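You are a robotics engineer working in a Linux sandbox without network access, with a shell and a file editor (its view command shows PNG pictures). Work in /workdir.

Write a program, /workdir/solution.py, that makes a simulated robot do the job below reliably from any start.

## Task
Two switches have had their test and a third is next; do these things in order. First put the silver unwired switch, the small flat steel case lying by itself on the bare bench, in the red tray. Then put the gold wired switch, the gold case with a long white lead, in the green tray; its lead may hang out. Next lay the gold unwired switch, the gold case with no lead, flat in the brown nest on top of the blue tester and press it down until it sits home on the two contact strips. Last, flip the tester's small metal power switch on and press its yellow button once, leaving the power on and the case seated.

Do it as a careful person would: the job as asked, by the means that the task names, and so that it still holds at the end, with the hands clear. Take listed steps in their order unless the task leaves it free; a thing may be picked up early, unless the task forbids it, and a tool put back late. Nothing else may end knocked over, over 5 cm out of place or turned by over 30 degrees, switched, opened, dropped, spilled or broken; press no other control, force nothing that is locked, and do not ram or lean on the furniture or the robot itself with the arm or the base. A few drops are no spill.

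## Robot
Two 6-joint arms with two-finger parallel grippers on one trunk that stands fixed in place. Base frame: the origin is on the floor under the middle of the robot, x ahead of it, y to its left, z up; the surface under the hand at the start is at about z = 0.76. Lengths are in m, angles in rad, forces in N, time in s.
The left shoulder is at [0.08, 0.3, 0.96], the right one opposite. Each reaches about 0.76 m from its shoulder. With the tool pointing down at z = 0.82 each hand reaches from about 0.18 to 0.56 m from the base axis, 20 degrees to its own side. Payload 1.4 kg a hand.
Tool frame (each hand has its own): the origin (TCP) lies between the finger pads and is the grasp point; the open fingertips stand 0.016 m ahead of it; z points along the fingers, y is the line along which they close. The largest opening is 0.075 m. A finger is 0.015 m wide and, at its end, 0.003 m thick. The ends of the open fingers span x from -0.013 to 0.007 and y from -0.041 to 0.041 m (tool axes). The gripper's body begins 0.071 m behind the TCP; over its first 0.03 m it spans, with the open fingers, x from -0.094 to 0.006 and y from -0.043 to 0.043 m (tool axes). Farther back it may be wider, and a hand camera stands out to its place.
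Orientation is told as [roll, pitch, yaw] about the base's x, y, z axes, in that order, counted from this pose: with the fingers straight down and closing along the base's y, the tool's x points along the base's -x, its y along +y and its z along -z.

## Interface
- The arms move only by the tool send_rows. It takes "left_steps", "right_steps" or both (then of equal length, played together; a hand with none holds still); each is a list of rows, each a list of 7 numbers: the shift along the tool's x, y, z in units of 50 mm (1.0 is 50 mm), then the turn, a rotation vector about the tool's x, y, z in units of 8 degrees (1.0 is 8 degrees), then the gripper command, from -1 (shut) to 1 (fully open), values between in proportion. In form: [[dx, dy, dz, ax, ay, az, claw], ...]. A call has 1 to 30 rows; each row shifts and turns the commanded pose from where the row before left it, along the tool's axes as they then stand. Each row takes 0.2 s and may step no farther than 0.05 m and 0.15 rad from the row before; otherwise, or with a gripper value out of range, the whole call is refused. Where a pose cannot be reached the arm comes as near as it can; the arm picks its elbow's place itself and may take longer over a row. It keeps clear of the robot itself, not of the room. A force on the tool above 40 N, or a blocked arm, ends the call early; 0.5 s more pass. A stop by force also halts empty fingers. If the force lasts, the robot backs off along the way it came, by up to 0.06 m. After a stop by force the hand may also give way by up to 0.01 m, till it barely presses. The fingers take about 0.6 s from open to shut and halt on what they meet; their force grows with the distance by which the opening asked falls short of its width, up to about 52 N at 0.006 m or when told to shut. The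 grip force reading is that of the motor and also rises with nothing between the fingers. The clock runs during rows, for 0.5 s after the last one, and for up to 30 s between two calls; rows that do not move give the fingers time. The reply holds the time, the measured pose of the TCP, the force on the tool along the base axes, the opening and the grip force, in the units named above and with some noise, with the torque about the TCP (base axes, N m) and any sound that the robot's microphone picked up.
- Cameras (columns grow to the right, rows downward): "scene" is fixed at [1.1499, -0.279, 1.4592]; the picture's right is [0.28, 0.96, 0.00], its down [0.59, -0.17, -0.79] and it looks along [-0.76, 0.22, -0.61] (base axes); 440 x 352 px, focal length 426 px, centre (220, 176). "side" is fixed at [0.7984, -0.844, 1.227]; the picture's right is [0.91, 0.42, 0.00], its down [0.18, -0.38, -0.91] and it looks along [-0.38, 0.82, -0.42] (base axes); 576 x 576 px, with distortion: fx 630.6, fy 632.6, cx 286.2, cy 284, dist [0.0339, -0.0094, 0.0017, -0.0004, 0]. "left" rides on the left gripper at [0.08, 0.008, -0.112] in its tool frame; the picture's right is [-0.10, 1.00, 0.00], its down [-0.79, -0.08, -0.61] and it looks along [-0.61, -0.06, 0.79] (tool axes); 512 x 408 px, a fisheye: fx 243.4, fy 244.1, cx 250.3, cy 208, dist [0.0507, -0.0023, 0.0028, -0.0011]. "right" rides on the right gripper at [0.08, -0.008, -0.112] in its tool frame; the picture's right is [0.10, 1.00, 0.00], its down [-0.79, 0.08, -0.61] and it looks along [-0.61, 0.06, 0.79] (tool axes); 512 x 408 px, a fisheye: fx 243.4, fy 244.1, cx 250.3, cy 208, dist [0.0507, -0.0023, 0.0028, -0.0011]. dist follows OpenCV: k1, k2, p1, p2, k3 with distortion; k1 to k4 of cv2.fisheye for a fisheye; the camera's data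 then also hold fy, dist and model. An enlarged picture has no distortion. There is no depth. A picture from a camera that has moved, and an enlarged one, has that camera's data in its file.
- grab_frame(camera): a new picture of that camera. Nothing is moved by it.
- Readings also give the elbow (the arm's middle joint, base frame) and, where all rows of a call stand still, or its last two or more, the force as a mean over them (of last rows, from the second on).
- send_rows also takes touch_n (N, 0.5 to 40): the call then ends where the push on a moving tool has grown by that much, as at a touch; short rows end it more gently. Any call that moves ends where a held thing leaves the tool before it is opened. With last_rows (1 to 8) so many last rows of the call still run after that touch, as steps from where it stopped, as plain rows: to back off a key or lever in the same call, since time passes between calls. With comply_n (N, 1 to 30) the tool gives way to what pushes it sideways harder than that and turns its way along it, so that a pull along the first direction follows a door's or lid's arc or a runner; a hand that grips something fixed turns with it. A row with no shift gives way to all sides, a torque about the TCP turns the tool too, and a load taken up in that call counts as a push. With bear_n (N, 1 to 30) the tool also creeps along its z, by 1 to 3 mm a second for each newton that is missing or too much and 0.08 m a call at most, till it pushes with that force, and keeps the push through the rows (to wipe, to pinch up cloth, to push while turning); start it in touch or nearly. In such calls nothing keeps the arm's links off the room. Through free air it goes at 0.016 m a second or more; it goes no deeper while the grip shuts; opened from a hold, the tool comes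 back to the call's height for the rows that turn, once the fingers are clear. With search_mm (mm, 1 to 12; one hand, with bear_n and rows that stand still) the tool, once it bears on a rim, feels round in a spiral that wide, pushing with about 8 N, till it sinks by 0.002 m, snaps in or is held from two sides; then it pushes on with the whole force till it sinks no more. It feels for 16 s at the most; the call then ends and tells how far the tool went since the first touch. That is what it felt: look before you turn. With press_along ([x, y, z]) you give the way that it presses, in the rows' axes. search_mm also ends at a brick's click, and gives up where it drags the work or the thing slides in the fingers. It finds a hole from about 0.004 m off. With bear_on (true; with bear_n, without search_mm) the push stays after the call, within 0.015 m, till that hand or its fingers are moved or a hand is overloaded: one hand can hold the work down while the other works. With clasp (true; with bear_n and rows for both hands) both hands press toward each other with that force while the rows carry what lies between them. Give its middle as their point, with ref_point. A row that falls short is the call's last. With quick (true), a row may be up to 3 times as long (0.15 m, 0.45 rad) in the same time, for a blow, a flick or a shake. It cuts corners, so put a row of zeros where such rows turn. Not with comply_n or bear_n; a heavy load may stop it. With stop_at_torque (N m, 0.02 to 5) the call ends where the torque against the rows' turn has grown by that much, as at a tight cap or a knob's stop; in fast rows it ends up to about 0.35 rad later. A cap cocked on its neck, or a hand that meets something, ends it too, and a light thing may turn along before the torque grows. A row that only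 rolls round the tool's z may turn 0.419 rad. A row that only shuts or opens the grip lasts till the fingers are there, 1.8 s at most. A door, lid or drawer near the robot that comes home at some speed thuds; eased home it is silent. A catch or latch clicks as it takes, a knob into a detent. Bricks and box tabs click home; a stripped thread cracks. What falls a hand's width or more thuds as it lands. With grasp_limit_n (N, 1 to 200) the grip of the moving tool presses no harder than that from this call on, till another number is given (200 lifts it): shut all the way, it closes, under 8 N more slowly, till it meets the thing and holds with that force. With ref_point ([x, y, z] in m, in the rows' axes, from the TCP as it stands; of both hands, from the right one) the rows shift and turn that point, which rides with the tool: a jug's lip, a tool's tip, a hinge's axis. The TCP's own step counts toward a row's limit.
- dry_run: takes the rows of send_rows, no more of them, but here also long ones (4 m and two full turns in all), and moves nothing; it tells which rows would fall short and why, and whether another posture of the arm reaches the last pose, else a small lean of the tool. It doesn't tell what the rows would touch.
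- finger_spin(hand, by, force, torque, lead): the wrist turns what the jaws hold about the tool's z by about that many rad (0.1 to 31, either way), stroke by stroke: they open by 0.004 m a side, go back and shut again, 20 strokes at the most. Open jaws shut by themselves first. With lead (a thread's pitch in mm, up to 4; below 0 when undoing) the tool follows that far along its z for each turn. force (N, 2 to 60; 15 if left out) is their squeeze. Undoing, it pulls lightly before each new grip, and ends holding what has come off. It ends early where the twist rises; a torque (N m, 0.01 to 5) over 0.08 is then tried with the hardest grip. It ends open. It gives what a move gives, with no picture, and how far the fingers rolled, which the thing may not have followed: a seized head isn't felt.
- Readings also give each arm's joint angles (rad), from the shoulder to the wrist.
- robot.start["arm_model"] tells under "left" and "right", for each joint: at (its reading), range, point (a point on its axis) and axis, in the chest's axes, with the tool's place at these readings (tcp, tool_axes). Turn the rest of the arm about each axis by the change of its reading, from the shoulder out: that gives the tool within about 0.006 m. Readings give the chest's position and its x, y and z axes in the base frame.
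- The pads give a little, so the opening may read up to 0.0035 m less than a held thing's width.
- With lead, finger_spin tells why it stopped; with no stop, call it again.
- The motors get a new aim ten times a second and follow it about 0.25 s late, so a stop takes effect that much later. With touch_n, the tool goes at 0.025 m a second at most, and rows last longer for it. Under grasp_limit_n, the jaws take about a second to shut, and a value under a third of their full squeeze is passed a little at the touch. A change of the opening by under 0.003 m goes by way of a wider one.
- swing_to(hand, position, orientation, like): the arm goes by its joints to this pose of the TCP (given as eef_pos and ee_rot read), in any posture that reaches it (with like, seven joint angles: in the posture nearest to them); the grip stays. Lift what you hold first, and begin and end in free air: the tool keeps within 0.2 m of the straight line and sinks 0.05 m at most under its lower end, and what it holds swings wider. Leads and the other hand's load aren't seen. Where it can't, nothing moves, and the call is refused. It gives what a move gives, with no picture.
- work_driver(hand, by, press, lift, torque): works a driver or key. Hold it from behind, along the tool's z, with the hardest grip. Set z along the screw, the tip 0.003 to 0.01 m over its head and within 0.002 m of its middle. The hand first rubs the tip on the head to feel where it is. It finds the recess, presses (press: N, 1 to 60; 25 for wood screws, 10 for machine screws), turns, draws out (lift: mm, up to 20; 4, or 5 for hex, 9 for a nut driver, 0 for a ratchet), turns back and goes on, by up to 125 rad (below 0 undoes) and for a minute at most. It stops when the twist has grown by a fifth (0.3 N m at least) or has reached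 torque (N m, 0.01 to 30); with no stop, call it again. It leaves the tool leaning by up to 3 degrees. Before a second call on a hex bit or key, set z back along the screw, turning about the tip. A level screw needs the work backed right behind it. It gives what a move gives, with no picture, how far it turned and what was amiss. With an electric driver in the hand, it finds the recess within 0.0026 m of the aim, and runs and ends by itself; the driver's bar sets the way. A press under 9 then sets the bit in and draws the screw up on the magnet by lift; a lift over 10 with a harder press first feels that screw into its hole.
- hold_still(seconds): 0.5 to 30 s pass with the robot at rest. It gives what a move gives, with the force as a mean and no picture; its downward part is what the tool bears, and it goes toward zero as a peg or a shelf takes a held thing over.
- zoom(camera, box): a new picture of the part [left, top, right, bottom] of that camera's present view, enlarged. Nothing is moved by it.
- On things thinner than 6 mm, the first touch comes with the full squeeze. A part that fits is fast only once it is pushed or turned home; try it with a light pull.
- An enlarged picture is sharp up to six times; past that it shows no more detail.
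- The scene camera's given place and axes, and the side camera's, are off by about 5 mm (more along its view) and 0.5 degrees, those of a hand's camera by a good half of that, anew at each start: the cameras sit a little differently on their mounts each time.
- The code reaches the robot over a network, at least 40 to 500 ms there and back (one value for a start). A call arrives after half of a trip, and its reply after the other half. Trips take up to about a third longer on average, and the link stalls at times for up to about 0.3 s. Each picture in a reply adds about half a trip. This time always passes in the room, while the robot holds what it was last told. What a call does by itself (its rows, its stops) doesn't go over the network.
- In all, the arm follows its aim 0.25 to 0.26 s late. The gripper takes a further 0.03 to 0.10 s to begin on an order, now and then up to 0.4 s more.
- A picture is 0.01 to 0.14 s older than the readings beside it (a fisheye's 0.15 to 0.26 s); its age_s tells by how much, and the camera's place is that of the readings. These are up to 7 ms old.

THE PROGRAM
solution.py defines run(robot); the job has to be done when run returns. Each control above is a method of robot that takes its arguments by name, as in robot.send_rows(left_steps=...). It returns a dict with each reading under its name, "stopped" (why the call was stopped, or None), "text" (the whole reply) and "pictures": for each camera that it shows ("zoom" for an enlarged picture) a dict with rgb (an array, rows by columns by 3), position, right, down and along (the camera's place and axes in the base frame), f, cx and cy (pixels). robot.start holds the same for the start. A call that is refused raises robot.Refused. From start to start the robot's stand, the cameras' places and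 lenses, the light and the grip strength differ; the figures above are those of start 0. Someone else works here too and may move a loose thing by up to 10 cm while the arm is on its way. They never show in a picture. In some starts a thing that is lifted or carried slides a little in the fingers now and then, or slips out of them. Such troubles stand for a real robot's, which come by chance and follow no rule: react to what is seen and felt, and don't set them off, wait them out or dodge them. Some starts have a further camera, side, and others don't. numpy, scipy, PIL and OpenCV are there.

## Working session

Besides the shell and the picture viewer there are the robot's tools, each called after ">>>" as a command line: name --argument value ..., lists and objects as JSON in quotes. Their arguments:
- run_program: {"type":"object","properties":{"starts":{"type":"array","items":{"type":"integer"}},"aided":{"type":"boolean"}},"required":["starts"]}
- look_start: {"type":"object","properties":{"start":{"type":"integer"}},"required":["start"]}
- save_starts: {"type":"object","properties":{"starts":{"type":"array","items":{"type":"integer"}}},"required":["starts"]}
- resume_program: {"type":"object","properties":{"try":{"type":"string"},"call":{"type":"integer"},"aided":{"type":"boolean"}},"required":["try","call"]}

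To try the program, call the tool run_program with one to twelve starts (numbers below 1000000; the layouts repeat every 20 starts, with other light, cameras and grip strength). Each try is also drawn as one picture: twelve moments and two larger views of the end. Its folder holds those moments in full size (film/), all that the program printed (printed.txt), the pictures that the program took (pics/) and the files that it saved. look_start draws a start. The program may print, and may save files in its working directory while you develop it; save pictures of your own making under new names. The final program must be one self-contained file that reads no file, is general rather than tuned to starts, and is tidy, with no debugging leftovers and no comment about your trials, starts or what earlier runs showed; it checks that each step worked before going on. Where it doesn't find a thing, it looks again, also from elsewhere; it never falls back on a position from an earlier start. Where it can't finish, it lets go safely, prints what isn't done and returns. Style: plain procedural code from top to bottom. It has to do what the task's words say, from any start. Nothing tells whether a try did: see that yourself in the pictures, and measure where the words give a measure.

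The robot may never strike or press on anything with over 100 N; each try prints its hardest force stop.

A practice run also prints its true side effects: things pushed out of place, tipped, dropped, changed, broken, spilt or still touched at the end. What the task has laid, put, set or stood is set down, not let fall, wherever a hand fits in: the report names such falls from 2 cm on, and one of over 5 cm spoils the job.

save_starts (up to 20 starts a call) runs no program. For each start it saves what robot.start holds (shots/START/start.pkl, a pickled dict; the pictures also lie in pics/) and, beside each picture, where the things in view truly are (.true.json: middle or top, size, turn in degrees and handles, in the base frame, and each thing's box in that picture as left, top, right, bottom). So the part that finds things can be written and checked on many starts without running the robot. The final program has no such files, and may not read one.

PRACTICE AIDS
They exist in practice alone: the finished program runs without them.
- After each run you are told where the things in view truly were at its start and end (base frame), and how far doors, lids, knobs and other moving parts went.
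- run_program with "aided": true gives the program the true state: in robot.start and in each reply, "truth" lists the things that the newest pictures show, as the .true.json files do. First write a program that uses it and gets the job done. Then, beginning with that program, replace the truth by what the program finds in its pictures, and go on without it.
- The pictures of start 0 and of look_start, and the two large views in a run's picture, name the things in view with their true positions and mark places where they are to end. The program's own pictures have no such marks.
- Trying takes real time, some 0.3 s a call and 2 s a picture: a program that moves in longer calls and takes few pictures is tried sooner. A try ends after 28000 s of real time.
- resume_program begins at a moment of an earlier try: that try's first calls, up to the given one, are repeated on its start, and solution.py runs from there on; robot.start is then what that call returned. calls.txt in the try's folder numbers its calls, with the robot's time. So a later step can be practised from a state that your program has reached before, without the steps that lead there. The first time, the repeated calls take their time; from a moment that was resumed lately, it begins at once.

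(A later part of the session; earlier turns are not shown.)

View /workdir/m_scene0.png

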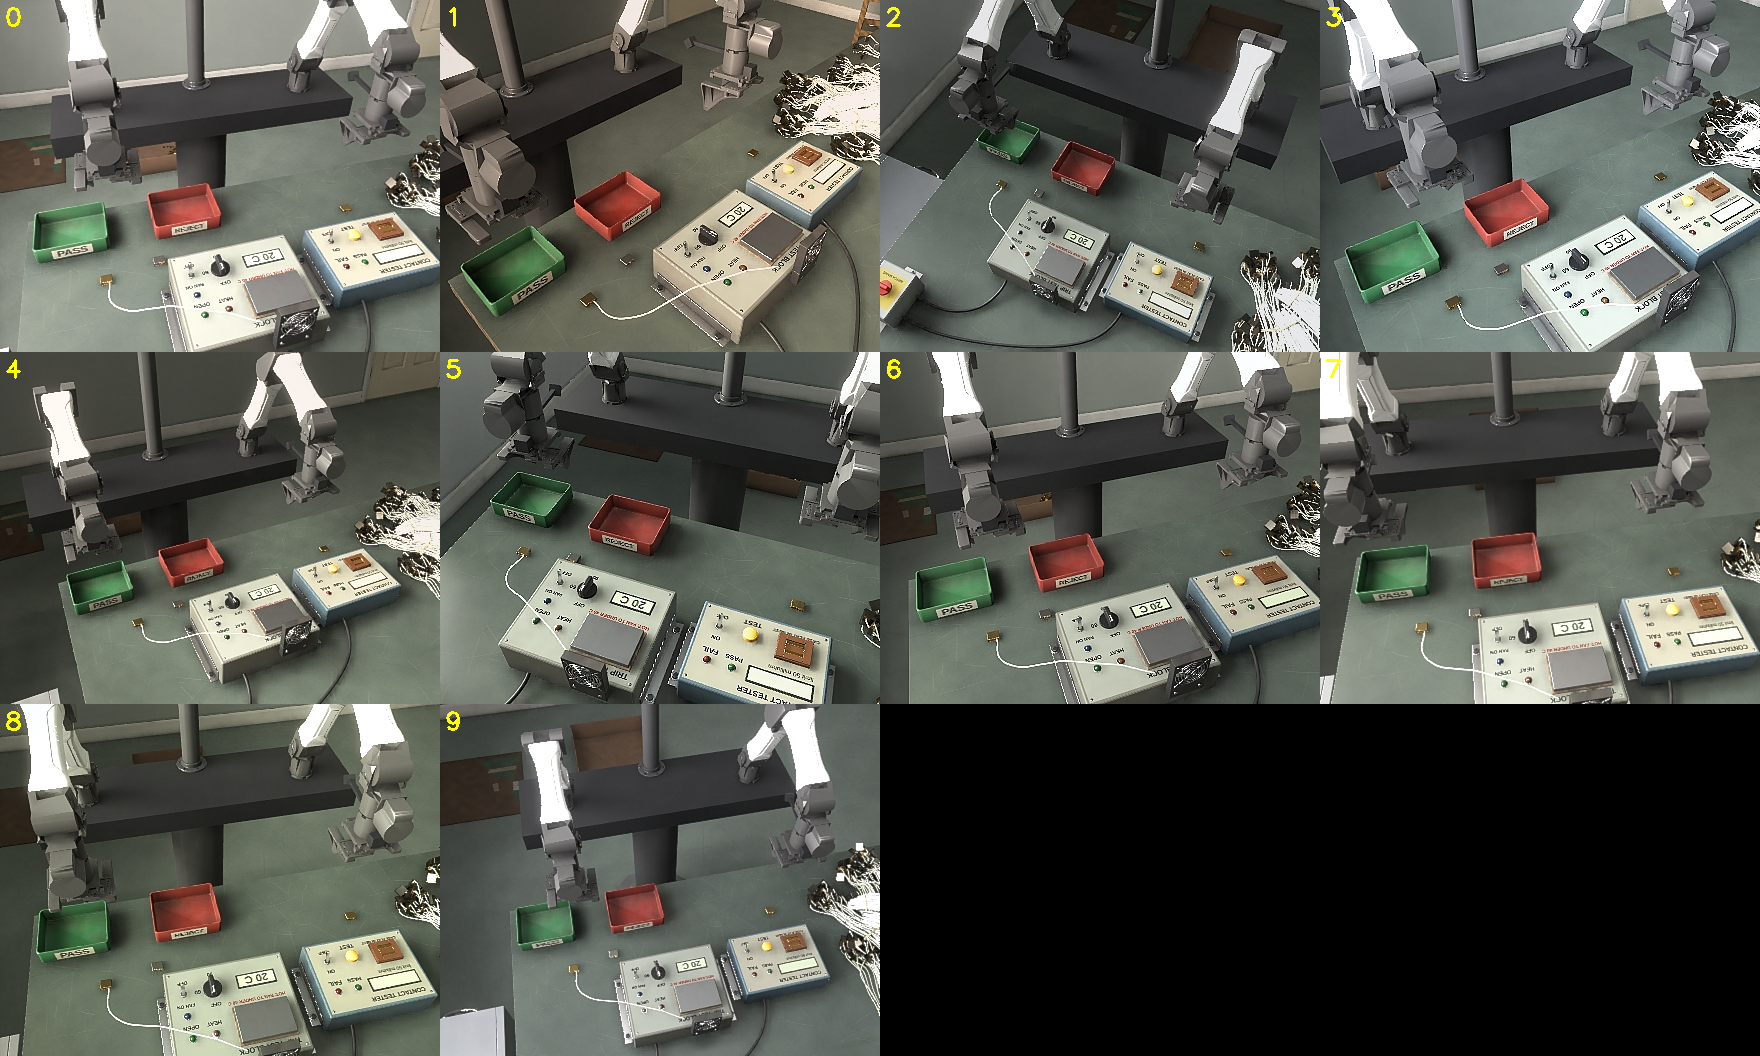

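View /workdir/m_right0.png

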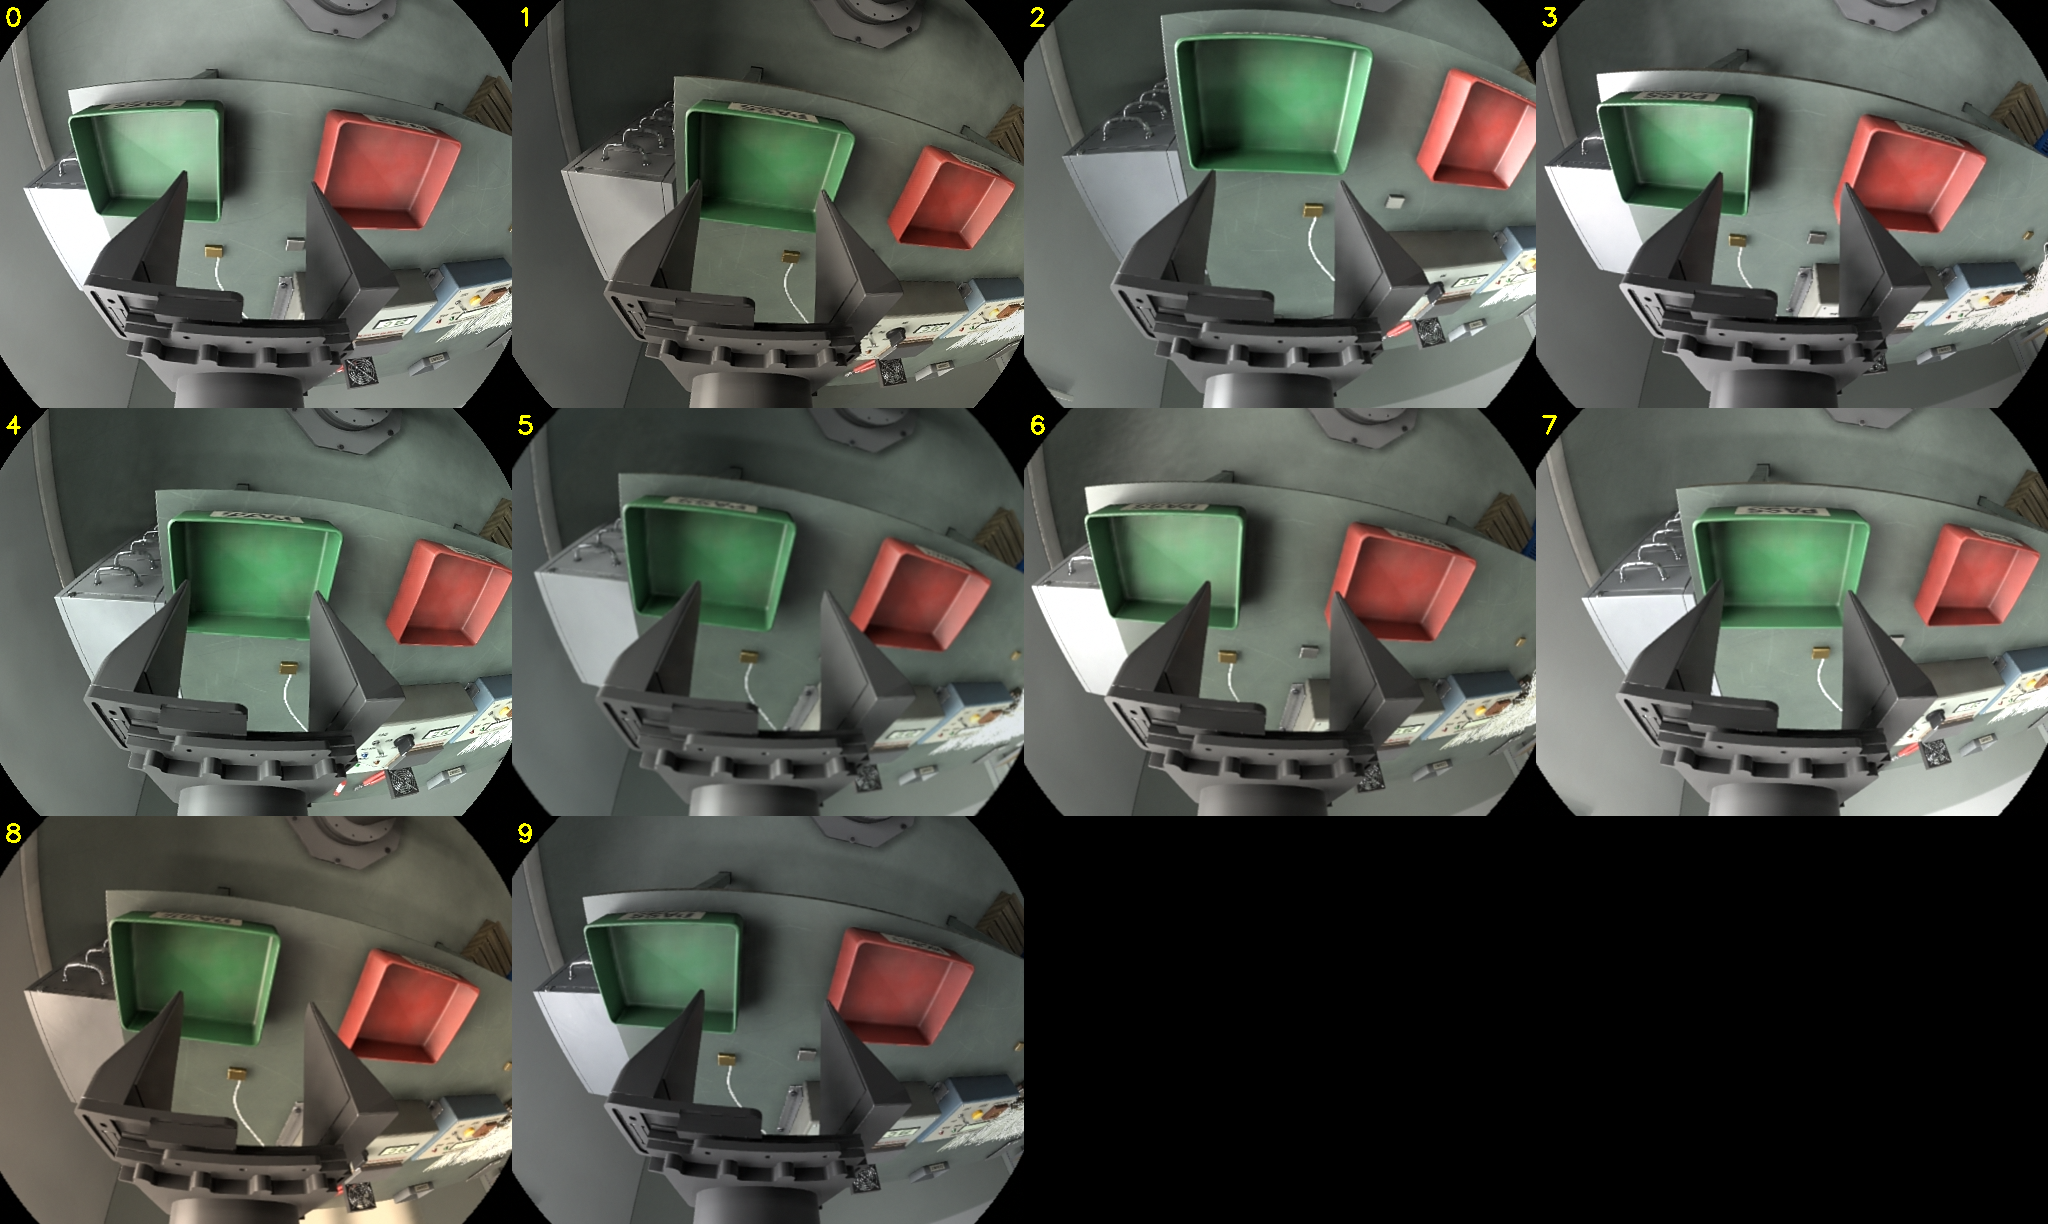

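```bash
cd /workdir; cat > solution.py <<'E'
import numpy as np, pickle
from scipy.spatial.transform import Rotation as Rot
R0=np.diag([-1.,1.,-1.])
LOG=[]
def pose(r,h):
    return np.array(r[h+'_eef_pos']), Rot.from_euler('xyz',r[h+'_ee_rot']).as_matrix()@R0
def rows_to(p0,Ra,p1,Rb,claw,step=0.03,astep=0.12):
    rv=Rot.from_matrix(Ra.T@Rb).as_rotvec()
    n=int(max(1,np.ceil(np.linalg.norm(p1-p0)/step),np.ceil(np.linalg.norm(rv)/astep)))
    rows=[];R=Ra
    for i in range(n):
        rows.append(list(R.T@(p1-p0)/n/0.05)+list(np.degrees(rv/n)/8)+[claw])
        R=R@Rot.from_rotvec(rv/n).as_matrix()
    return [[float(v) for v in r] for r in rows]
def ori(r,p,y): return Rot.from_euler('xyz',[r,p,y]).as_matrix()@R0
def proj(c,P):
    d=np.array(P)-c['position']; x,y,z=d@c['right'],d@c['down'],d@c['along']
    if c.get('model')=='fisheye':
        r=np.hypot(x,y); t=np.arctan2(r,z);k=c['dist']; td=t*(1+k[0]*t**2+k[1]*t**4+k[2]*t**6+k[3]*t**8)
        return np.array([c['cx']+c['f']*td*x/r,c['cy']+c['fy']*td*y/r])
    return np.array([c['cx']+c['f']*x/z,c['cy']+c.get('fy',c['f'])*y/z])
def run(robot):
    s=robot.start
    def keep(tag,r):
        LOG.append((tag,r)); print('##',tag); print(r['text'], list(r.get('pictures',{}))); return r
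    def zoom(cam,c,P,half):
        u,v=proj(c,P)
        try: keep('zoom '+cam,robot.zoom(camera=cam,box=[int(u-half),int(v-half),int(u+half),int(v+half)]))
        except robot.Refused as e: print('refused',e)
    zoom('scene',s['pictures']['scene'],[0.65,0.19,0.83],45)
    cmd={h:pose(s,h) for h in('left','right')}
    def go(h,p,R,claw=1,**k):
        p=np.array(p,float)
        rows=rows_to(*cmd[h],p,R,claw)
        print(robot.dry_run(**{h+'_steps':rows})['text'])
        r=keep(f'go {h} {p}',robot.send_rows(**{h+'_steps':rows+[[0]*6+[claw]]*2},**k)); cmd[h]=(p,R); return r
    r=go('left',[0.51,0.23,0.86],ori(0,0,0))
    r=go('left',[0.51,0.23,0.80],ori(0,0,0))
    r=keep('grab',robot.grab_frame(camera='left'))
    zoom('left',r['pictures']['left'],[0.51,0.23,0.77],80)
    r=go('left',[0.51,0.23,0.90],ori(0,0,0))
    r=go('left',[0.65,0.23,0.90],ori(0,0,0))
    r=keep('grab',robot.grab_frame(camera='left'))
    zoom('left',r['pictures']['left'],[0.65,0.23,0.83],60)
    r=go('left',[0.65,0.23,0.87],ori(0,-0.4,0))
    r=keep('grab',robot.grab_frame(camera='left'))
    zoom('left',r['pictures']['left'],[0.65,0.23,0.83],60)
    r=go('left',[0.64,0.13,0.89],ori(0,-0.4,0))
    r=keep('grab',robot.grab_frame(camera='left'))
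    zoom('left',r['pictures']['left'],[0.645,0.13,0.83],80)
    r=go('left',[0.64,0.13,0.89],ori(0,-0.4,0),-1)
    r=keep('grab',robot.grab_frame(camera='left'))
    zoom('left',r['pictures']['left'],[0.64,0.13,0.89],80)
    zoom('side',s['pictures']['side'],[0.64,0.13,0.89],60)
    zoom('scene',s['pictures']['scene'],[0.64,0.13,0.89],50)
    pickle.dump(LOG,open('log.pkl','wb'))
E
```

```text
(no output)
```

>>> run_program --starts '[0]' --aided true

```text
start 0: the program ran to its end; ended at 17 s after 27 calls; force stops 0; side effects: none; picture: runs/002_start0/film.png
truly, at the start (base frame, m): unwired switch middle [0.55, -0.23, 0.764], turned -90.0 degrees; red parts tray top [0.43, -0.15, 0.763], turned -90.0 degrees; wired switch middle [0.57, -0.34, 0.764], turned -90.0 degrees; green parts tray top [0.43, -0.4, 0.763], turned -90.0 degrees; unwired switch middle [0.51, 0.23, 0.764], turned -90.0 degrees; tester nest top [0.65, 0.232, 0.83], turned -90.0 degrees; tester power switch middle [0.643, 0.107, 0.839], turned to -18.0 degrees (shut -18.0, open 18.0); test button middle [0.647, 0.16, 0.827], slid to -0.0 (shut 0.0, open 0.004); parts tray middle [0.43, -0.4, 0.78], turned -90.0 degrees; parts tray middle [0.43, -0.15, 0.78], turned -90.0 degrees; wired switch middle [0.464, 0.549, 0.843], turned -47.0 degrees; cooling fan switch middle [0.66, -0.186, 0.852], turned to -18.0 degrees (shut -18.0, open 18.0); steel case middle [0.417, 0.581, 0.764], turned -110.0 degrees; switch lead middle [0.699, -0.241, 0.812]; heat dial middle [0.664, -0.131, 0.845], turned to 0.0 degrees (shut 0.0, open 180.0); wired switch middle [0.477, 0.6, 0.805], turned -159.0 degrees
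truly, at the end (base frame, m): unwired switch middle [0.55, -0.23, 0.764], turned -90.0 degrees; red parts tray top [0.43, -0.15, 0.763], turned -90.0 degrees; wired switch middle [0.57, -0.34, 0.764], turned -90.0 degrees; green parts tray top [0.43, -0.4, 0.763], turned -90.0 degrees; unwired switch middle [0.51, 0.23, 0.764], turned -90.0 degrees; tester nest top [0.65, 0.232, 0.83], turned -90.0 degrees; tester power switch middle [0.643, 0.107, 0.839], turned to -18.0 degrees (shut -18.0, open 18.0); test button middle [0.647, 0.16, 0.827], slid to -0.0 (shut 0.0, open 0.004); parts tray middle [0.43, -0.4, 0.78], turned -90.0 degrees; parts tray middle [0.43, -0.15, 0.78], turned -90.0 degrees; cooling fan switch middle [0.66, -0.186, 0.852], turned to -18.0 degrees (shut -18.0, open 18.0); switch lead middle [0.699, -0.241, 0.812]; heat dial middle [0.664, -0.131, 0.845], turned to 0.0 degrees (shut 0.0, open 180.0); switch bunch middle [0.686, 0.482, 0.805], turned -90.0 degrees; switch bunch middle [0.623, 0.53, 0.789], turned -90.0 degrees; wired switch middle [0.464, 0.549, 0.843], turned -47.0 degrees
truly, parts that move: tester power switch turns from -18 (shut) to 18 (open) degrees: -18 at the start, -18 to -18 on the way, -18 at the end; test button slides from 0 (shut) to 4 (open) mm: -0 at the start, -0 to -0 on the way, -0 at the end; cooling fan switch turns from -18 (shut) to 18 (open) degrees: -18 at the start, -18 to -18 on the way, -18 at the end; heat dial turns from 0 (shut) to 180 (open) degrees: 0 at the start, 0 to 0 on the way, 0 at the end
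force: 0.1
right_joint angles: [0.005, 0.468, 0.0, 1.627, 1.038, 1.578, -0.005]
right_elbow: [0.1961, -0.2962, 1.1974]
left joints allow a turn about the tool's z of: [2.269, -1.92]
chest position: [0.0002, 0.0, 0.96]
chest axes: [[1.0, 0.0, 0.0], [0.0, 1.0, 0.0], [0.0, 0.0, 1.0]] []
## grab
taken ['left']
## zoom left
4.03 times; it has an f, cx and cy of its own ['zoom']
every row is in reach
## go left [0.64 0.13 0.89]
t: 13.6
left_eef_pos: [0.5014, 0.1314, 0.8924]
left_ee_rot: [-0.007, -0.41, -0.004]
left_wrist_force: [-5.1, 1.8, 0.0]
left_mean force: [-7.2, 3.36, -1.34]
left_torque: [-0.08, -0.02, -0.03]
left_grip_width: 0.075
left_finger_force: 0.0
left_joint angles: [0.382, 0.613, 0.0, 1.377, 0.764, 1.71, 0.349]
left_elbow: [0.2198, 0.2359, 1.1743]
right_eef_pos: [0.3993, -0.2996, 0.8844]
right_ee_rot: [-0.007, -0.008, 0.011]
right_wrist_force: [0.4, 0.8, -0.3]
right_mean force: [0.19, -0.22, -0.14]
right_torque: [-0.03, 0.03, -0.03]
right_grip_width: 0.0752
right_finger_force: 0.1
right_joint angles: [0.005, 0.468, 0.0, 1.627, 1.038, 1.578, -0.005]
right_elbow: [0.1961, -0.2962, 1.1974]
left joints allow a turn about the tool's z of: [2.443, -1.745]
chest position: [0.0002, 0.0, 0.96]
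chest axes: [[1.0, 0.0, 0.0], [0.0, 1.0, 0.0], [0.0, 0.0, 1.0]] []
## grab
taken ['left']
## zoom left
2.98 times; it has an f, cx and cy of its own ['zoom']
every row is in reach
## go left [0.64 0.13 0.89]
t: 16.1
left_eef_pos: [0.5018, 0.1323, 0.8923]
left_ee_rot: [-0.005, -0.407, -0.002]
left_wrist_force: [-4.1, 3.1, -1.6]
left_mean force: [-5.45, 2.47, -0.9]
left_torque: [-0.02, -0.02, -0.02]
left_grip_width: 0.0
left_finger_force: 39.7
left_joint angles: [0.38, 0.616, 0.0, 1.37, 0.771, 1.712, 0.351]
left_elbow: [0.2186, 0.2365, 1.1739]
right_eef_pos: [0.3994, -0.2995, 0.8844]
right_ee_rot: [-0.007, -0.008, 0.011]
right_wrist_force: [0.0, 0.5, -0.3]
right_mean force: [-0.14, -0.04, -0.05]
right_torque: [0.03, -0.02, 0.0]
right_grip_width: 0.0752
right_finger_force: 0.1
right_joint angles: [0.005, 0.468, 0.0, 1.627, 1.038, 1.578, -0.005]
right_elbow: [0.1961, -0.2962, 1.1974]
left joints allow a turn about the tool's z of: [2.443, -1.745]
chest position: [0.0002, 0.0, 0.96]
chest axes: [[1.0, 0.0, 0.0], [0.0, 1.0, 0.0], [0.0, 0.0, 1.0]] []
## grab
taken ['left']
## zoom left
2.82 times; it has an f, cx and cy of its own ['zoom']
## zoom side
4.82 times; it has an f, cx and cy of its own ['zoom']
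## zoom scene
3.52 times; it has an f, cx and cy of its own ['zoom']
```

```bash
cd /workdir; ls runs/002_start0 runs/002_start0/pics; grep -v -E "^right|chest|elbow|torque" runs/002_start0/printed.txt | cut -c1-400; cat runs/002_start0/calls.txt | cut -c1-150
```

```text
runs/002_start0:
calls.txt
film
film.png
log.pkl
pics
printed.txt
solution.py

runs/002_start0/pics:
000_left.json
000_left.png
000_right.json
000_right.png
000_scene.json
000_scene.png
000_side.json
000_side.png
001_zoom.json
001_zoom.png
006_left.json
006_left.png
007_zoom.json
007_zoom.png
013_left.json
013_left.png
014_zoom.json
014_zoom.png
018_left.json
018_left.png
019_zoom.json
019_zoom.png
022_left.json
022_left.png
023_zoom.json
023_zoom.png
027_left.json
027_left.png
028_zoom.json
028_zoom.png
029_zoom.json
029_zoom.png
030_zoom.json
030_zoom.png
## zoom scene
3.91 times; it has an f, cx and cy of its own ['zoom']
every row is in reach
## go left [0.51 0.23 0.86]
t: 2.6
left_eef_pos: [0.5094, 0.2327, 0.8625]
left_ee_rot: [0.003, -0.005, 0.0]
left_wrist_force: [-9.5, 1.8, -2.0]
left_mean force: [-9.42, 1.76, -1.22]
left_grip_width: 0.075
left_finger_force: 0.1
left_joint angles: [0.136, 1.018, 0.0, 0.777, 1.344, 1.574, 0.136]
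left joints allow a turn about the tool's z of: [2.269, -1.92]
every row is in reach
## go left [0.51 0.23 0.8 ]
t: 4.3
left_eef_pos: [0.5119, 0.2326, 0.8081]
left_ee_rot: [0.002, -0.012, 0.0]
left_wrist_force: [-1.0, 0.7, 0.6]
left_mean force: [-1.42, 0.36, 1.23]
left_grip_width: 0.075
left_finger_force: 0.0
left_joint angles: [0.136, 1.049, 0.0, 0.93, 1.15, 1.574, 0.136]
left joints allow a turn about the tool's z of: [2.269, -1.92]
## grab
taken ['left']
## zoom left
2.87 times; it has an f, cx and cy of its own ['zoom']
every row is in reach
## go left [0.51 0.23 0.9 ]
t: 7.0
left_eef_pos: [0.5333, 0.2297, 0.8979]
left_ee_rot: [-0.01, -0.107, 0.002]
left_wrist_force: [-11.3, 1.7, -4.3]
left_mean force: [-13.3, 2.16, -3.94]
left_grip_width: 0.075
left_finger_force: 0.0
left_joint angles: [0.136, 1.051, 0.0, 0.559, 1.424, 1.574, 0.136]
left joints allow a turn about the tool's z of: [2.269, -1.92]
left hand would fall short: row 1, 2, 3, 4, 5 (row 1: joint 4 at its end (1 is at the shoulder); short by 0.027 m and 0.0 rad; no clear posture reaches the last pose from here)
## go left [0.65 0.23 0.9 ]
t: 8.1
left_eef_pos: [0.5357, 0.2292, 0.8996]
left_ee_rot: [-0.012, -0.117, 0.001]
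left_wrist_force: [-9.4, 1.6, -3.8]
left_grip_width: 0.075
left_finger_force: 0.0
left_joint angles: [0.136, 1.052, 0.0, 0.548, 1.422, 1.574, 0.136]
left hand out of reach, approached as far as the arm can: row 1 (row 1: joint 4 at its end (1 is at the shoulder); short by 0.027 m and 0.0 rad)
left joints allow a turn about the tool's z of: [2.269, -1.92]
## grab
taken ['left']
## zoom left
4.04 times; it has an f, cx and cy of its own ['zoom']
every row is in reach
## go left [0.65 0.23 0.87]
t: 10.9
left_eef_pos: [0.5148, 0.2321, 0.8686]
left_ee_rot: [-0.007, -0.401, 0.0]
left_wrist_force: [8.9, -1.1, 0.8]
left_mean force: [6.44, -0.57, 0.41]
left_grip_width: 0.075
left_finger_force: 0.0
left_joint angles: [0.154, 0.583, 0.0, 1.522, 0.639, 1.625, 0.143]
left joints allow a turn about the tool's z of: [2.269, -1.92]
## grab
taken ['left']
## zoom left
4.03 times; it has an f, cx and cy of its own ['zoom']
every row is in reach
## go left [0.64 0.13 0.89]
t: 13.6
left_eef_pos: [0.5014, 0.1314, 0.8924]
left_ee_rot: [-0.007, -0.41, -0.004]
left_wrist_force: [-5.1, 1.8, 0.0]
left_mean force: [-7.2, 3.36, -1.34]
left_grip_width: 0.075
left_finger_force: 0.0
left_joint angles: [0.382, 0.613, 0.0, 1.377, 0.764, 1.71, 0.349]
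left joints allow a turn about the tool's z of: [2.443, -1.745]
## grab
taken ['left']
## zoom left
2.98 times; it has an f, cx and cy of its own ['zoom']
every row is in reach
## go left [0.64 0.13 0.89]
t: 16.1
left_eef_pos: [0.5018, 0.1323, 0.8923]
left_ee_rot: [-0.005, -0.407, -0.002]
left_wrist_force: [-4.1, 3.1, -1.6]
left_mean force: [-5.45, 2.47, -0.9]
left_grip_width: 0.0
left_finger_force: 39.7
left_joint angles: [0.38, 0.616, 0.0, 1.37, 0.771, 1.712, 0.351]
left joints allow a turn about the tool's z of: [2.443, -1.745]
## grab
taken ['left']
## zoom left
2.82 times; it has an f, cx and cy of its own ['zoom']
## zoom side
4.82 times; it has an f, cx and cy of its own ['zoom']
## zoom scene
3.52 times; it has an f, cx and cy of its own ['zoom']
1 0.1 s zoom
2 0.5 s dry_run
3 2.6 s send_rows
4 2.8 s dry_run
5 4.3 s send_rows
6 4.5 s grab_frame
7 4.8 s zoom
8 5.1 s dry_run
9 7.0 s send_rows
10 7.2 s dry_run
11 8.1 s send_rows
12 8.3 s grab_frame
13 8.6 s zoom
14 8.9 s dry_run
15 10.9 s send_rows
16 11.1 s grab_frame
17 11.4 s zoom
18 11.7 s dry_run
19 13.6 s send_rows
20 13.8 s grab_frame
21 14.1 s zoom
22 14.4 s dry_run
23 16.1 s send_rows
24 16.3 s grab_frame
25 16.6 s zoom
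26 16.9 s zoom
27 17.2 s zoom
```

```bash
cd /workdir; cat > mm.py <<'E'
import sys,cv2,numpy as np
out=sys.argv[1]; cols=int(sys.argv[2]); W=int(sys.argv[3])
ims=[]
for f in sys.argv[4:]:
    m=cv2.imread(f); s=W/m.shape[1]; m=cv2.resize(m,(W,int(m.shape[0]*s)),interpolation=cv2.INTER_AREA if s<1 else cv2.INTER_CUBIC)
    cv2.putText(m,f.split('/')[-1][:-4],(3,14),0,0.5,(0,255,255),1); ims.append(m)
H=max(m.shape[0] for m in ims)
ims=[np.pad(m,((0,H-m.shape[0]),(0,0),(0,0))) for m in ims]
while len(ims)%cols: ims.append(np.zeros_like(ims[0]))
cv2.imwrite(out,np.vstack([np.hstack(ims[i:i+cols]) for i in range(0,len(ims),cols)]))
E
P=runs/002_start0/pics; python3 mm.py v.png 3 512 $P/001_zoom.png $P/006_left.png $P/007_zoom.png $P/018_left.png $P/019_zoom.png $P/022_left.png $P/023_zoom.png $P/027_left.png $P/029_zoom.png; cat $P/007_zoom.json; file $P/007_zoom.png
```

```text
{"position": [0.4297, 0.2408, 0.9191], "right": [0.0985, 0.9951, 0.0024], "down": [0.7794, -0.0787, 0.6216], "along": [0.6187, -0.0594, -0.7834], "f": 697.8, "cx": 273.8, "cy": 397.6, "age_s": 0.159}bash: file: command not found
```

View /workdir/v.png

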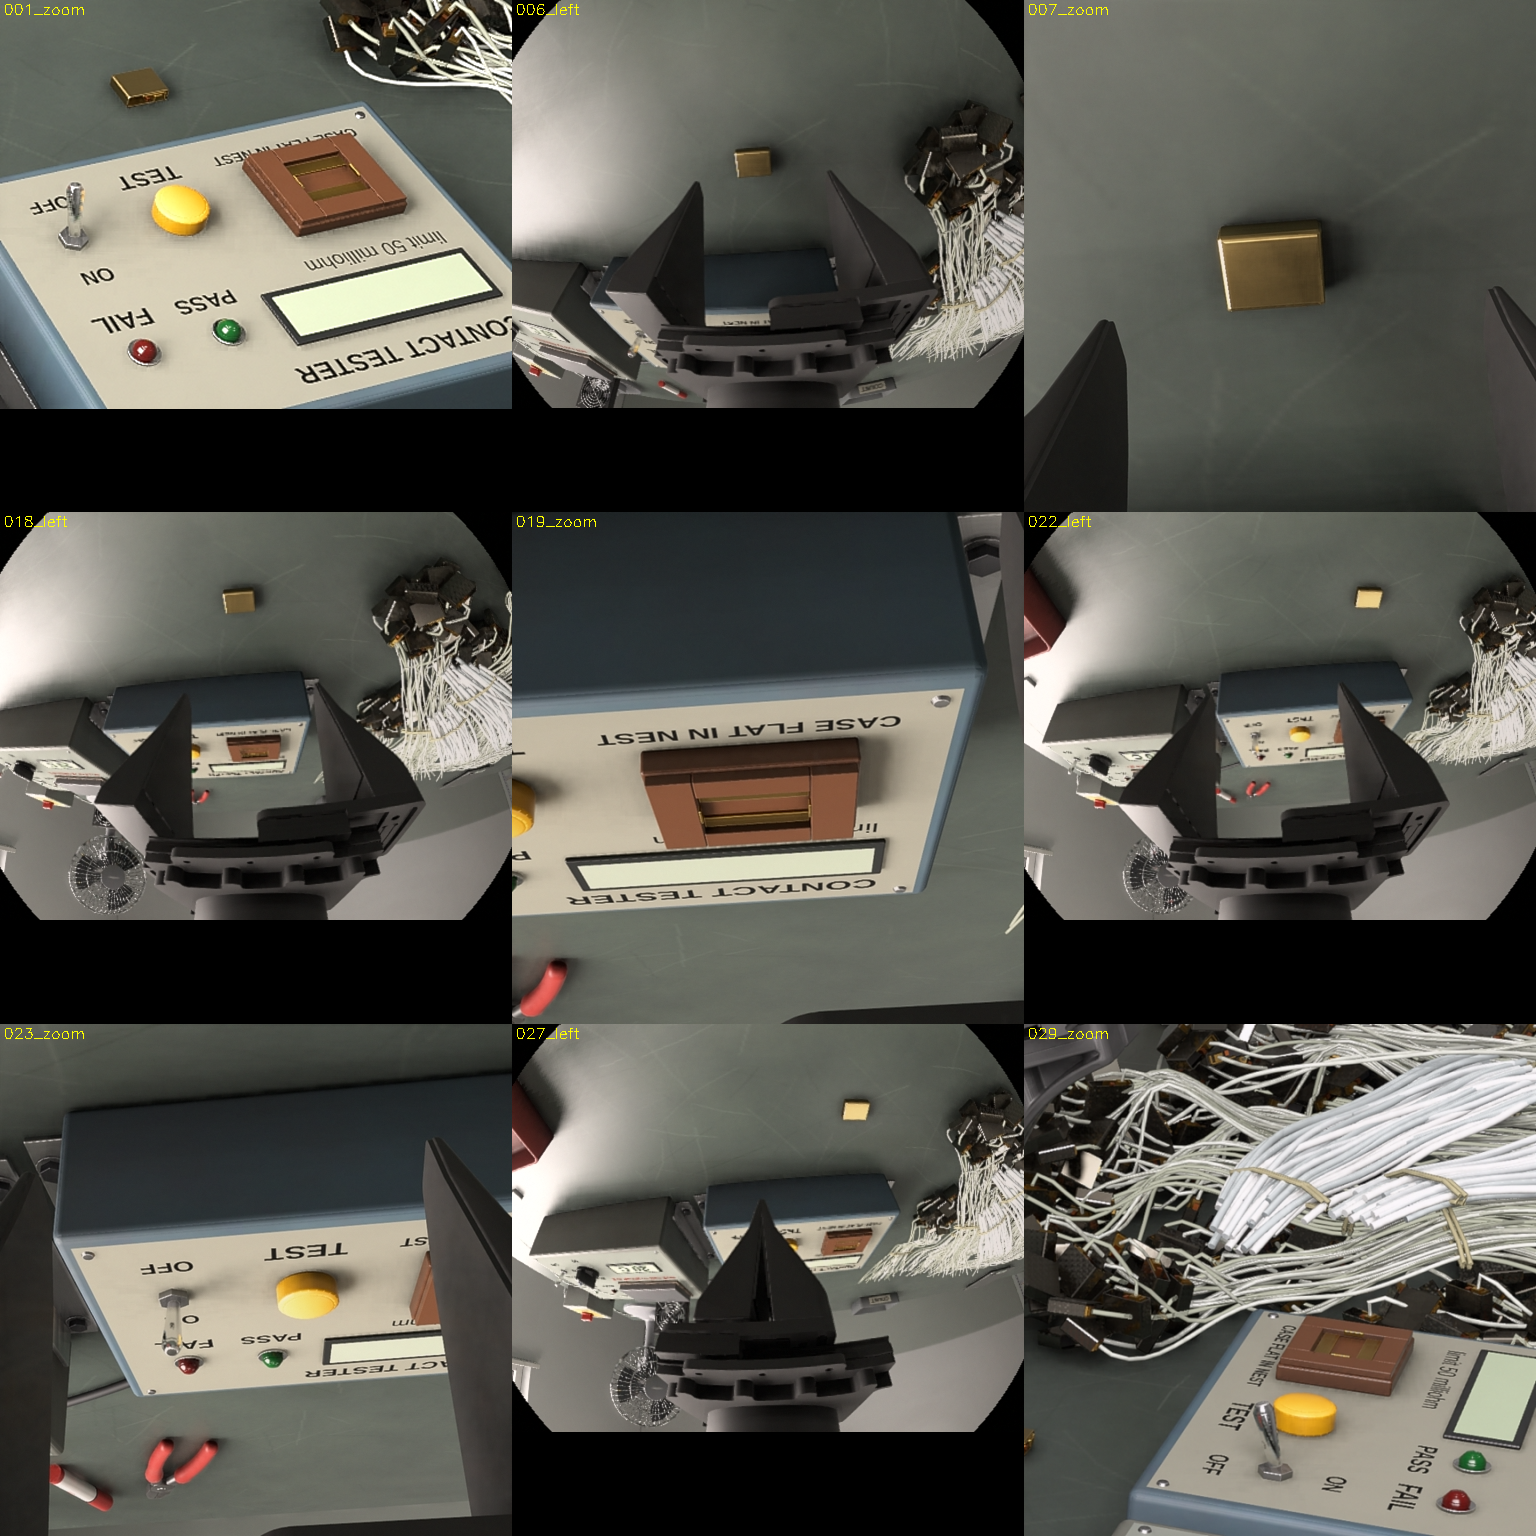

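```bash
cd /workdir; cat > kin.py <<'E'
import numpy as np,pickle
from scipy.spatial.transform import Rotation as Rot
from scipy.optimize import least_squares
R0=np.diag([-1.,1.,-1.])
def ori(r,p,y): return Rot.from_euler('xyz',[r,p,y]).as_matrix()@R0
def fk(m,q):
    p=np.array(m['tcp']);R=np.array(m['tool_axes']).T
    for i in range(6,-1,-1):
        Q=Rot.from_rotvec(np.array(m['axis'][i])*(q[i]-m['at'][i])).as_matrix()
        p=Q@(p-m['point'][i])+m['point'][i];R=Q@R
    return p+[0,0,0.96],R
I=[0,1,3,4,5,6]
def ik(m,p,R):
    def f(x):
        q=np.zeros(7);q[I]=x;a,B=fk(m,q)
        return np.r_[a-p,0.2*Rot.from_matrix(R.T@B).as_rotvec()]
    rg=np.array(m['range'])[I]
    s=least_squares(f,np.array(m['at'])[I],bounds=(rg[:,0],rg[:,1]))
    return s.x,np.linalg.norm(s.fun)
if __name__=='__main__':
    M=pickle.load(open('shots/0/start.pkl','rb'))['arm_model']
    for h,p in [('left',[.65,.232,.85]),('left',[.65,.232,.89]),('left',[.645,.107,.86]),('left',[.645,.107,.90]),('left',[.51,.23,.78]),('left',[.61,.23,.78]),('right',[.55,-.13,.78]),('right',[.55,-.13,.86]),('right',[.57,-.34,.78]),('right',[.67,-.34,.78]),('right',[.43,-.05,.78]),('right',[.43,-.05,.86])]:
        print(h,p)
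        for pit in (0,-.1,-.2,-.3,-.4,-.5,-.6):
            q,e=ik(M[h],np.array(p),ori(0,pit,0)); print('   ',pit,q.round(2),round(e,4))
E
python3 kin.py
```

```text
left [0.65, 0.232, 0.85]
    0 [0.11 1.33 0.24 1.28 1.57 0.11] 0.0745
    -0.1 [0.11 1.33 0.24 1.24 1.58 0.11] 0.0592
    -0.2 [0.11 1.33 0.24 1.2  1.59 0.11] 0.0438
    -0.3 [0.12 1.33 0.24 1.16 1.6  0.11] 0.0285
    -0.4 [0.12 1.33 0.24 1.12 1.62 0.11] 0.0131
    -0.5 [0.12 1.21 0.48 0.95 1.63 0.11] 0.0
    -0.6 [0.13 1.02 0.9  0.63 1.64 0.11] 0.0
left [0.65, 0.232, 0.89]
    0 [0.11 1.26 0.24 1.33 1.57 0.11] 0.0814
    -0.1 [0.11 1.26 0.24 1.29 1.58 0.11] 0.0661
    -0.2 [0.11 1.26 0.24 1.25 1.59 0.11] 0.0508
    -0.3 [0.12 1.26 0.24 1.21 1.6  0.11] 0.0354
    -0.4 [0.12 1.26 0.24 1.17 1.62 0.11] 0.02
    -0.5 [0.12 1.26 0.24 1.13 1.63 0.11] 0.0047
    -0.6 [0.13 1.01 0.75 0.78 1.64 0.11] 0.0
left [0.645, 0.107, 0.86]
    0 [0.3  1.32 0.24 1.24 1.57 0.32] 0.0885
    -0.1 [0.3  1.32 0.24 1.2  1.6  0.31] 0.0738
    -0.2 [0.31 1.32 0.24 1.16 1.63 0.31] 0.0591
    -0.3 [0.32 1.32 0.24 1.12 1.66 0.3 ] 0.0443
    -0.4 [0.33 1.32 0.24 1.08 1.7  0.3 ] 0.0297
    -0.5 [0.34 1.32 0.24 1.04 1.73 0.3 ] 0.015
    -0.6 [0.35 1.33 0.24 1.   1.77 0.29] 0.0004
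left [0.645, 0.107, 0.9]
    0 [0.3  1.25 0.24 1.28 1.57 0.32] 0.0956
    -0.1 [0.3  1.25 0.24 1.24 1.6  0.31] 0.0809
    -0.2 [0.31 1.25 0.24 1.2  1.63 0.31] 0.0662
    -0.3 [0.32 1.25 0.24 1.17 1.66 0.3 ] 0.0515
    -0.4 [0.33 1.25 0.24 1.13 1.7  0.3 ] 0.0368
    -0.5 [0.34 1.25 0.24 1.09 1.73 0.29] 0.0221
    -0.6 [0.35 1.26 0.24 1.05 1.76 0.29] 0.0074
left [0.51, 0.23, 0.78]
    0 [0.14 1.09 0.96 1.09 1.57 0.14] 0.0
    -0.1 [0.15 0.97 1.19 0.89 1.59 0.14] 0.0
    -0.2 [0.15 0.87 1.37 0.7  1.6  0.15] 0.0
    -0.3 [0.16 0.79 1.54 0.52 1.62 0.15] 0.0
    -0.4 [0.16 0.72 1.68 0.35 1.63 0.15] 0.0
    -0.5 [0.17 0.66 1.82 0.17 1.65 0.15] 0.0
    -0.6 [ 0.18  0.62  1.94 -0.01  1.67  0.15] 0.0
left [0.61, 0.23, 0.78]
    0 [0.12 1.45 0.24 1.29 1.57 0.12] 0.0418
    -0.1 [0.12 1.45 0.24 1.25 1.58 0.12] 0.0265
    -0.2 [0.12 1.45 0.24 1.21 1.6  0.12] 0.0112
    -0.3 [0.13 1.29 0.56 0.99 1.61 0.12] 0.0
    -0.4 [0.13 1.11 0.93 0.7  1.62 0.12] 0.0
    -0.5 [0.14 1.   1.17 0.47 1.64 0.12] 0.0
    -0.6 [0.14 0.93 1.36 0.26 1.65 0.12] 0.0
right [0.55, -0.13, 0.78]
    0 [0.31 1.45 0.24 1.38 1.57 0.31] 0.0178
    -0.1 [0.32 1.45 0.24 1.35 1.6  0.32] 0.0032
    -0.2 [0.33 1.18 0.77 1.   1.63 0.32] 0.0
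    -0.3 [0.34 1.05 1.04 0.77 1.67 0.32] 0.0
    -0.4 [0.35 0.95 1.25 0.57 1.7  0.32] 0.0
    -0.5 [0.36 0.87 1.42 0.38 1.74 0.32] 0.0
    -0.6 [0.37 0.82 1.56 0.19 1.78 0.31] 0.0
right [0.55, -0.13, 0.86]
    0 [0.31 1.3  0.24 1.5  1.57 0.31] 0.0278
    -0.1 [0.32 1.29 0.24 1.46 1.6  0.32] 0.0135
    -0.2 [0.33 1.22 0.39 1.35 1.63 0.32] 0.0
    -0.3 [0.34 0.98 0.85 1.03 1.67 0.32] 0.0
    -0.4 [0.35 0.85 1.1  0.81 1.7  0.32] 0.0
    -0.5 [0.36 0.76 1.29 0.62 1.74 0.32] 0.0
    -0.6 [0.37 0.68 1.46 0.44 1.78 0.31] 0.0
right [0.57, -0.34, 0.78]
    0 [-0.07  1.45  0.24  1.39  1.57 -0.07] 0.0146
    -0.1 [-0.07  1.38  0.37  1.29  1.56 -0.07] 0.0
    -0.2 [-0.08  1.13  0.87  0.94  1.56 -0.08] 0.0
    -0.3 [-0.08  1.01  1.12  0.71  1.55 -0.08] 0.0
    -0.4 [-0.08  0.91  1.32  0.51  1.54 -0.08] 0.0
    -0.5 [-0.09  0.84  1.49  0.31  1.53 -0.07] 0.0
    -0.6 [-0.09  0.78  1.64  0.12  1.52 -0.07] 0.0
right [0.67, -0.34, 0.78]
    0 [-0.06  1.46  0.24  1.14  1.57 -0.06] 0.0777
    -0.1 [-0.06  1.46  0.24  1.1   1.56 -0.06] 0.0623
    -0.2 [-0.06  1.46  0.24  1.06  1.56 -0.06] 0.0469
    -0.3 [-0.07  1.46  0.24  1.02  1.55 -0.06] 0.0315
    -0.4 [-0.07  1.47  0.24  0.97  1.54 -0.06] 0.0161
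    -0.5 [-0.07  1.47  0.24  0.93  1.54 -0.06] 0.0008
    -0.6 [-0.07  1.2   0.83  0.52  1.53 -0.06] 0.0
right [0.43, -0.05, 0.78]
    0 [0.54 1.01 1.12 1.01 1.57 0.54] 0.0
    -0.1 [0.56 0.92 1.28 0.85 1.62 0.56] 0.0
    -0.2 [0.58 0.84 1.43 0.7  1.68 0.57] 0.0
    -0.3 [0.6  0.77 1.56 0.56 1.74 0.58] 0.0
    -0.4 [0.63 0.71 1.68 0.41 1.8  0.59] 0.0
    -0.5 [0.65 0.66 1.8  0.27 1.87 0.59] 0.0
    -0.6 [0.67 0.63 1.9  0.12 1.93 0.58] 0.0
right [0.43, -0.05, 0.86]
    0 [0.54 0.93 0.95 1.26 1.57 0.54] 0.0
    -0.1 [0.56 0.82 1.13 1.1  1.62 0.56] 0.0
    -0.2 [0.58 0.73 1.29 0.95 1.68 0.57] 0.0
    -0.3 [0.6  0.65 1.43 0.81 1.74 0.58] 0.0
    -0.4 [0.63 0.58 1.56 0.67 1.8  0.59] 0.0
    -0.5 [0.65 0.51 1.68 0.53 1.87 0.59] 0.0
    -0.6 [0.67 0.46 1.8  0.39 1.93 0.58] 0.0
```

```bash
cd /workdir; cat > base.py <<'E'
import numpy as np, pickle, cv2
from scipy.spatial.transform import Rotation as Rot
R0=np.diag([-1.,1.,-1.])
LOG=[]
np.set_printoptions(precision=4,suppress=True,linewidth=200)
def pose(r,h):
    return np.array(r[h+'_eef_pos']), Rot.from_euler('xyz',r[h+'_ee_rot']).as_matrix()@R0
def rows_to(p0,Ra,p1,Rb,claw,step=0.03,astep=0.12):
    rv=Rot.from_matrix(Ra.T@Rb).as_rotvec()
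    n=int(max(1,np.ceil(np.linalg.norm(p1-p0)/step),np.ceil(np.linalg.norm(rv)/astep)))
    rows=[];R=Ra
    for i in range(n):
        rows.append(list(R.T@(p1-p0)/n/0.05)+list(np.degrees(rv/n)/8)+[claw])
        R=R@Rot.from_rotvec(rv/n).as_matrix()
    return [[float(v) for v in r] for r in rows]
def ori(r,p,y): return Rot.from_euler('xyz',[r,p,y]).as_matrix()@R0
def proj(c,P):
    d=np.array(P)-c['position']; x,y,z=d@c['right'],d@c['down'],d@c['along']
    if c.get('model')=='fisheye':
        r=np.hypot(x,y); t=np.arctan2(r,z);k=c['dist']; td=t*(1+k[0]*t**2+k[1]*t**4+k[2]*t**6+k[3]*t**8)
        return np.array([c['cx']+c['f']*td*x/r,c['cy']+c['fy']*td*y/r])
    return np.array([c['cx']+c['f']*x/z,c['cy']+c.get('fy',c['f'])*y/z])
class X:
    def __init__(s,robot):
        s.robot=robot; s.r=robot.start; s.cam=dict(robot.start['pictures']); s.claw={'left':1,'right':1}
        LOG.append(('start',robot.start))
    def keep(s,tag,r,h=None):
        LOG.append((tag,r))
        if 'left_eef_pos' in r: s.r=r
        if h: 
            extra=[l for l in r['text'].split('\n') if not l.startswith(('left_','right_','chest','t:')) and 'allow a turn' not in l]
            print(f"{tag} t={r['t']} p={r[h+'_eef_pos']} rot={r[h+'_ee_rot']} F={r.get(h+'_mean force',r[h+'_wrist_force'])} w={r[h+'_grip_width']} {r['stopped']} {extra}")
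        return r
    def grab(s,cam):
        r=s.keep('grab '+cam,s.robot.grab_frame(camera=cam)); s.cam[cam]=r['pictures'][cam]; return s.cam[cam]
    def zoom(s,cam,P,half):
        u,v=proj(s.cam[cam],P) if len(P)==3 else P
        try: return s.keep('zoom '+cam,s.robot.zoom(camera=cam,box=[int(u-half),int(v-half),int(u+half),int(v+half)]))['pictures']['zoom']
        except s.robot.Refused as e: print('refused',e)
    def go(s,h,p,R,claw=None,step=0.03,wait=2,**k):
        if claw is not None: s.claw[h]=claw
        claw=s.claw[h]
        rows=rows_to(*pose(s.r,h),np.array(p,float),R,claw,step)
        return s.keep(f'go {h} {np.array(p)}',s.robot.send_rows(**{h+'_steps':rows+[[0]*6+[claw]]*wait},**k),h)
    def rel(s,h,d,n=1,claw=None,wait=2,**k):
        if claw is not None: s.claw[h]=claw
        claw=s.claw[h]
        R=pose(s.r,h)[1]
        rows=[[float(v) for v in R.T@np.array(d)/n/0.05]+[0,0,0,claw]]*n
        return s.keep(f'rel {h} {np.array(d)}',s.robot.send_rows(**{h+'_steps':rows+[[0]*6+[claw]]*wait},**k),h)
    def save(s): pickle.dump(LOG,open('log.pkl','wb'))
E
cat base.py - > solution.py <<'E'
def run(robot):
    x=X(robot)
    T={t['name']:t for t in robot.start['truth']} if isinstance(robot.start['truth'],list) else {t['name']:t for t in robot.start['truth']['things']}
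    N=np.array(T['tester nest']['top'])
    x.zoom('scene',N,28)
    x.zoom('scene',N+[0.03,-0.05,0],70)
    x.zoom('side',N,35)
    x.go('left',[0.5,N[1],0.93],ori(0,-0.6,0))
    x.go('left',N+[-0.02,0,0.10],ori(0,-0.6,0))
    x.grab('left'); x.zoom('left',N,38); x.zoom('left',N+[0.02,-0.03,0],110)
    x.go('left',N+[0,0,0.05],ori(0,-0.65,0))
    x.grab('left'); x.zoom('left',N,40); x.zoom('left',N+[0.02,-0.03,0],110)
    x.zoom('side',N+[-0.03,0,0.07],70)
    x.zoom('scene',N+[-0.03,0,0.07],60)
    for d in ([0,0.001,0],[0,-0.001,0],[0.001,0,0],[-0.001,0,0],[0,0,-0.001],[0,0,0.001]):
        for i in range(10): x.rel('left',d)
    x.rel('left',[0,0,0],claw=-1,wait=4)
    x.zoom('side',N+[0,0,0.05],35)
    x.grab('left'); x.zoom('left',pose(x.r,'left')[0],40)
    x.save()
E
```

```text
(no output)
```

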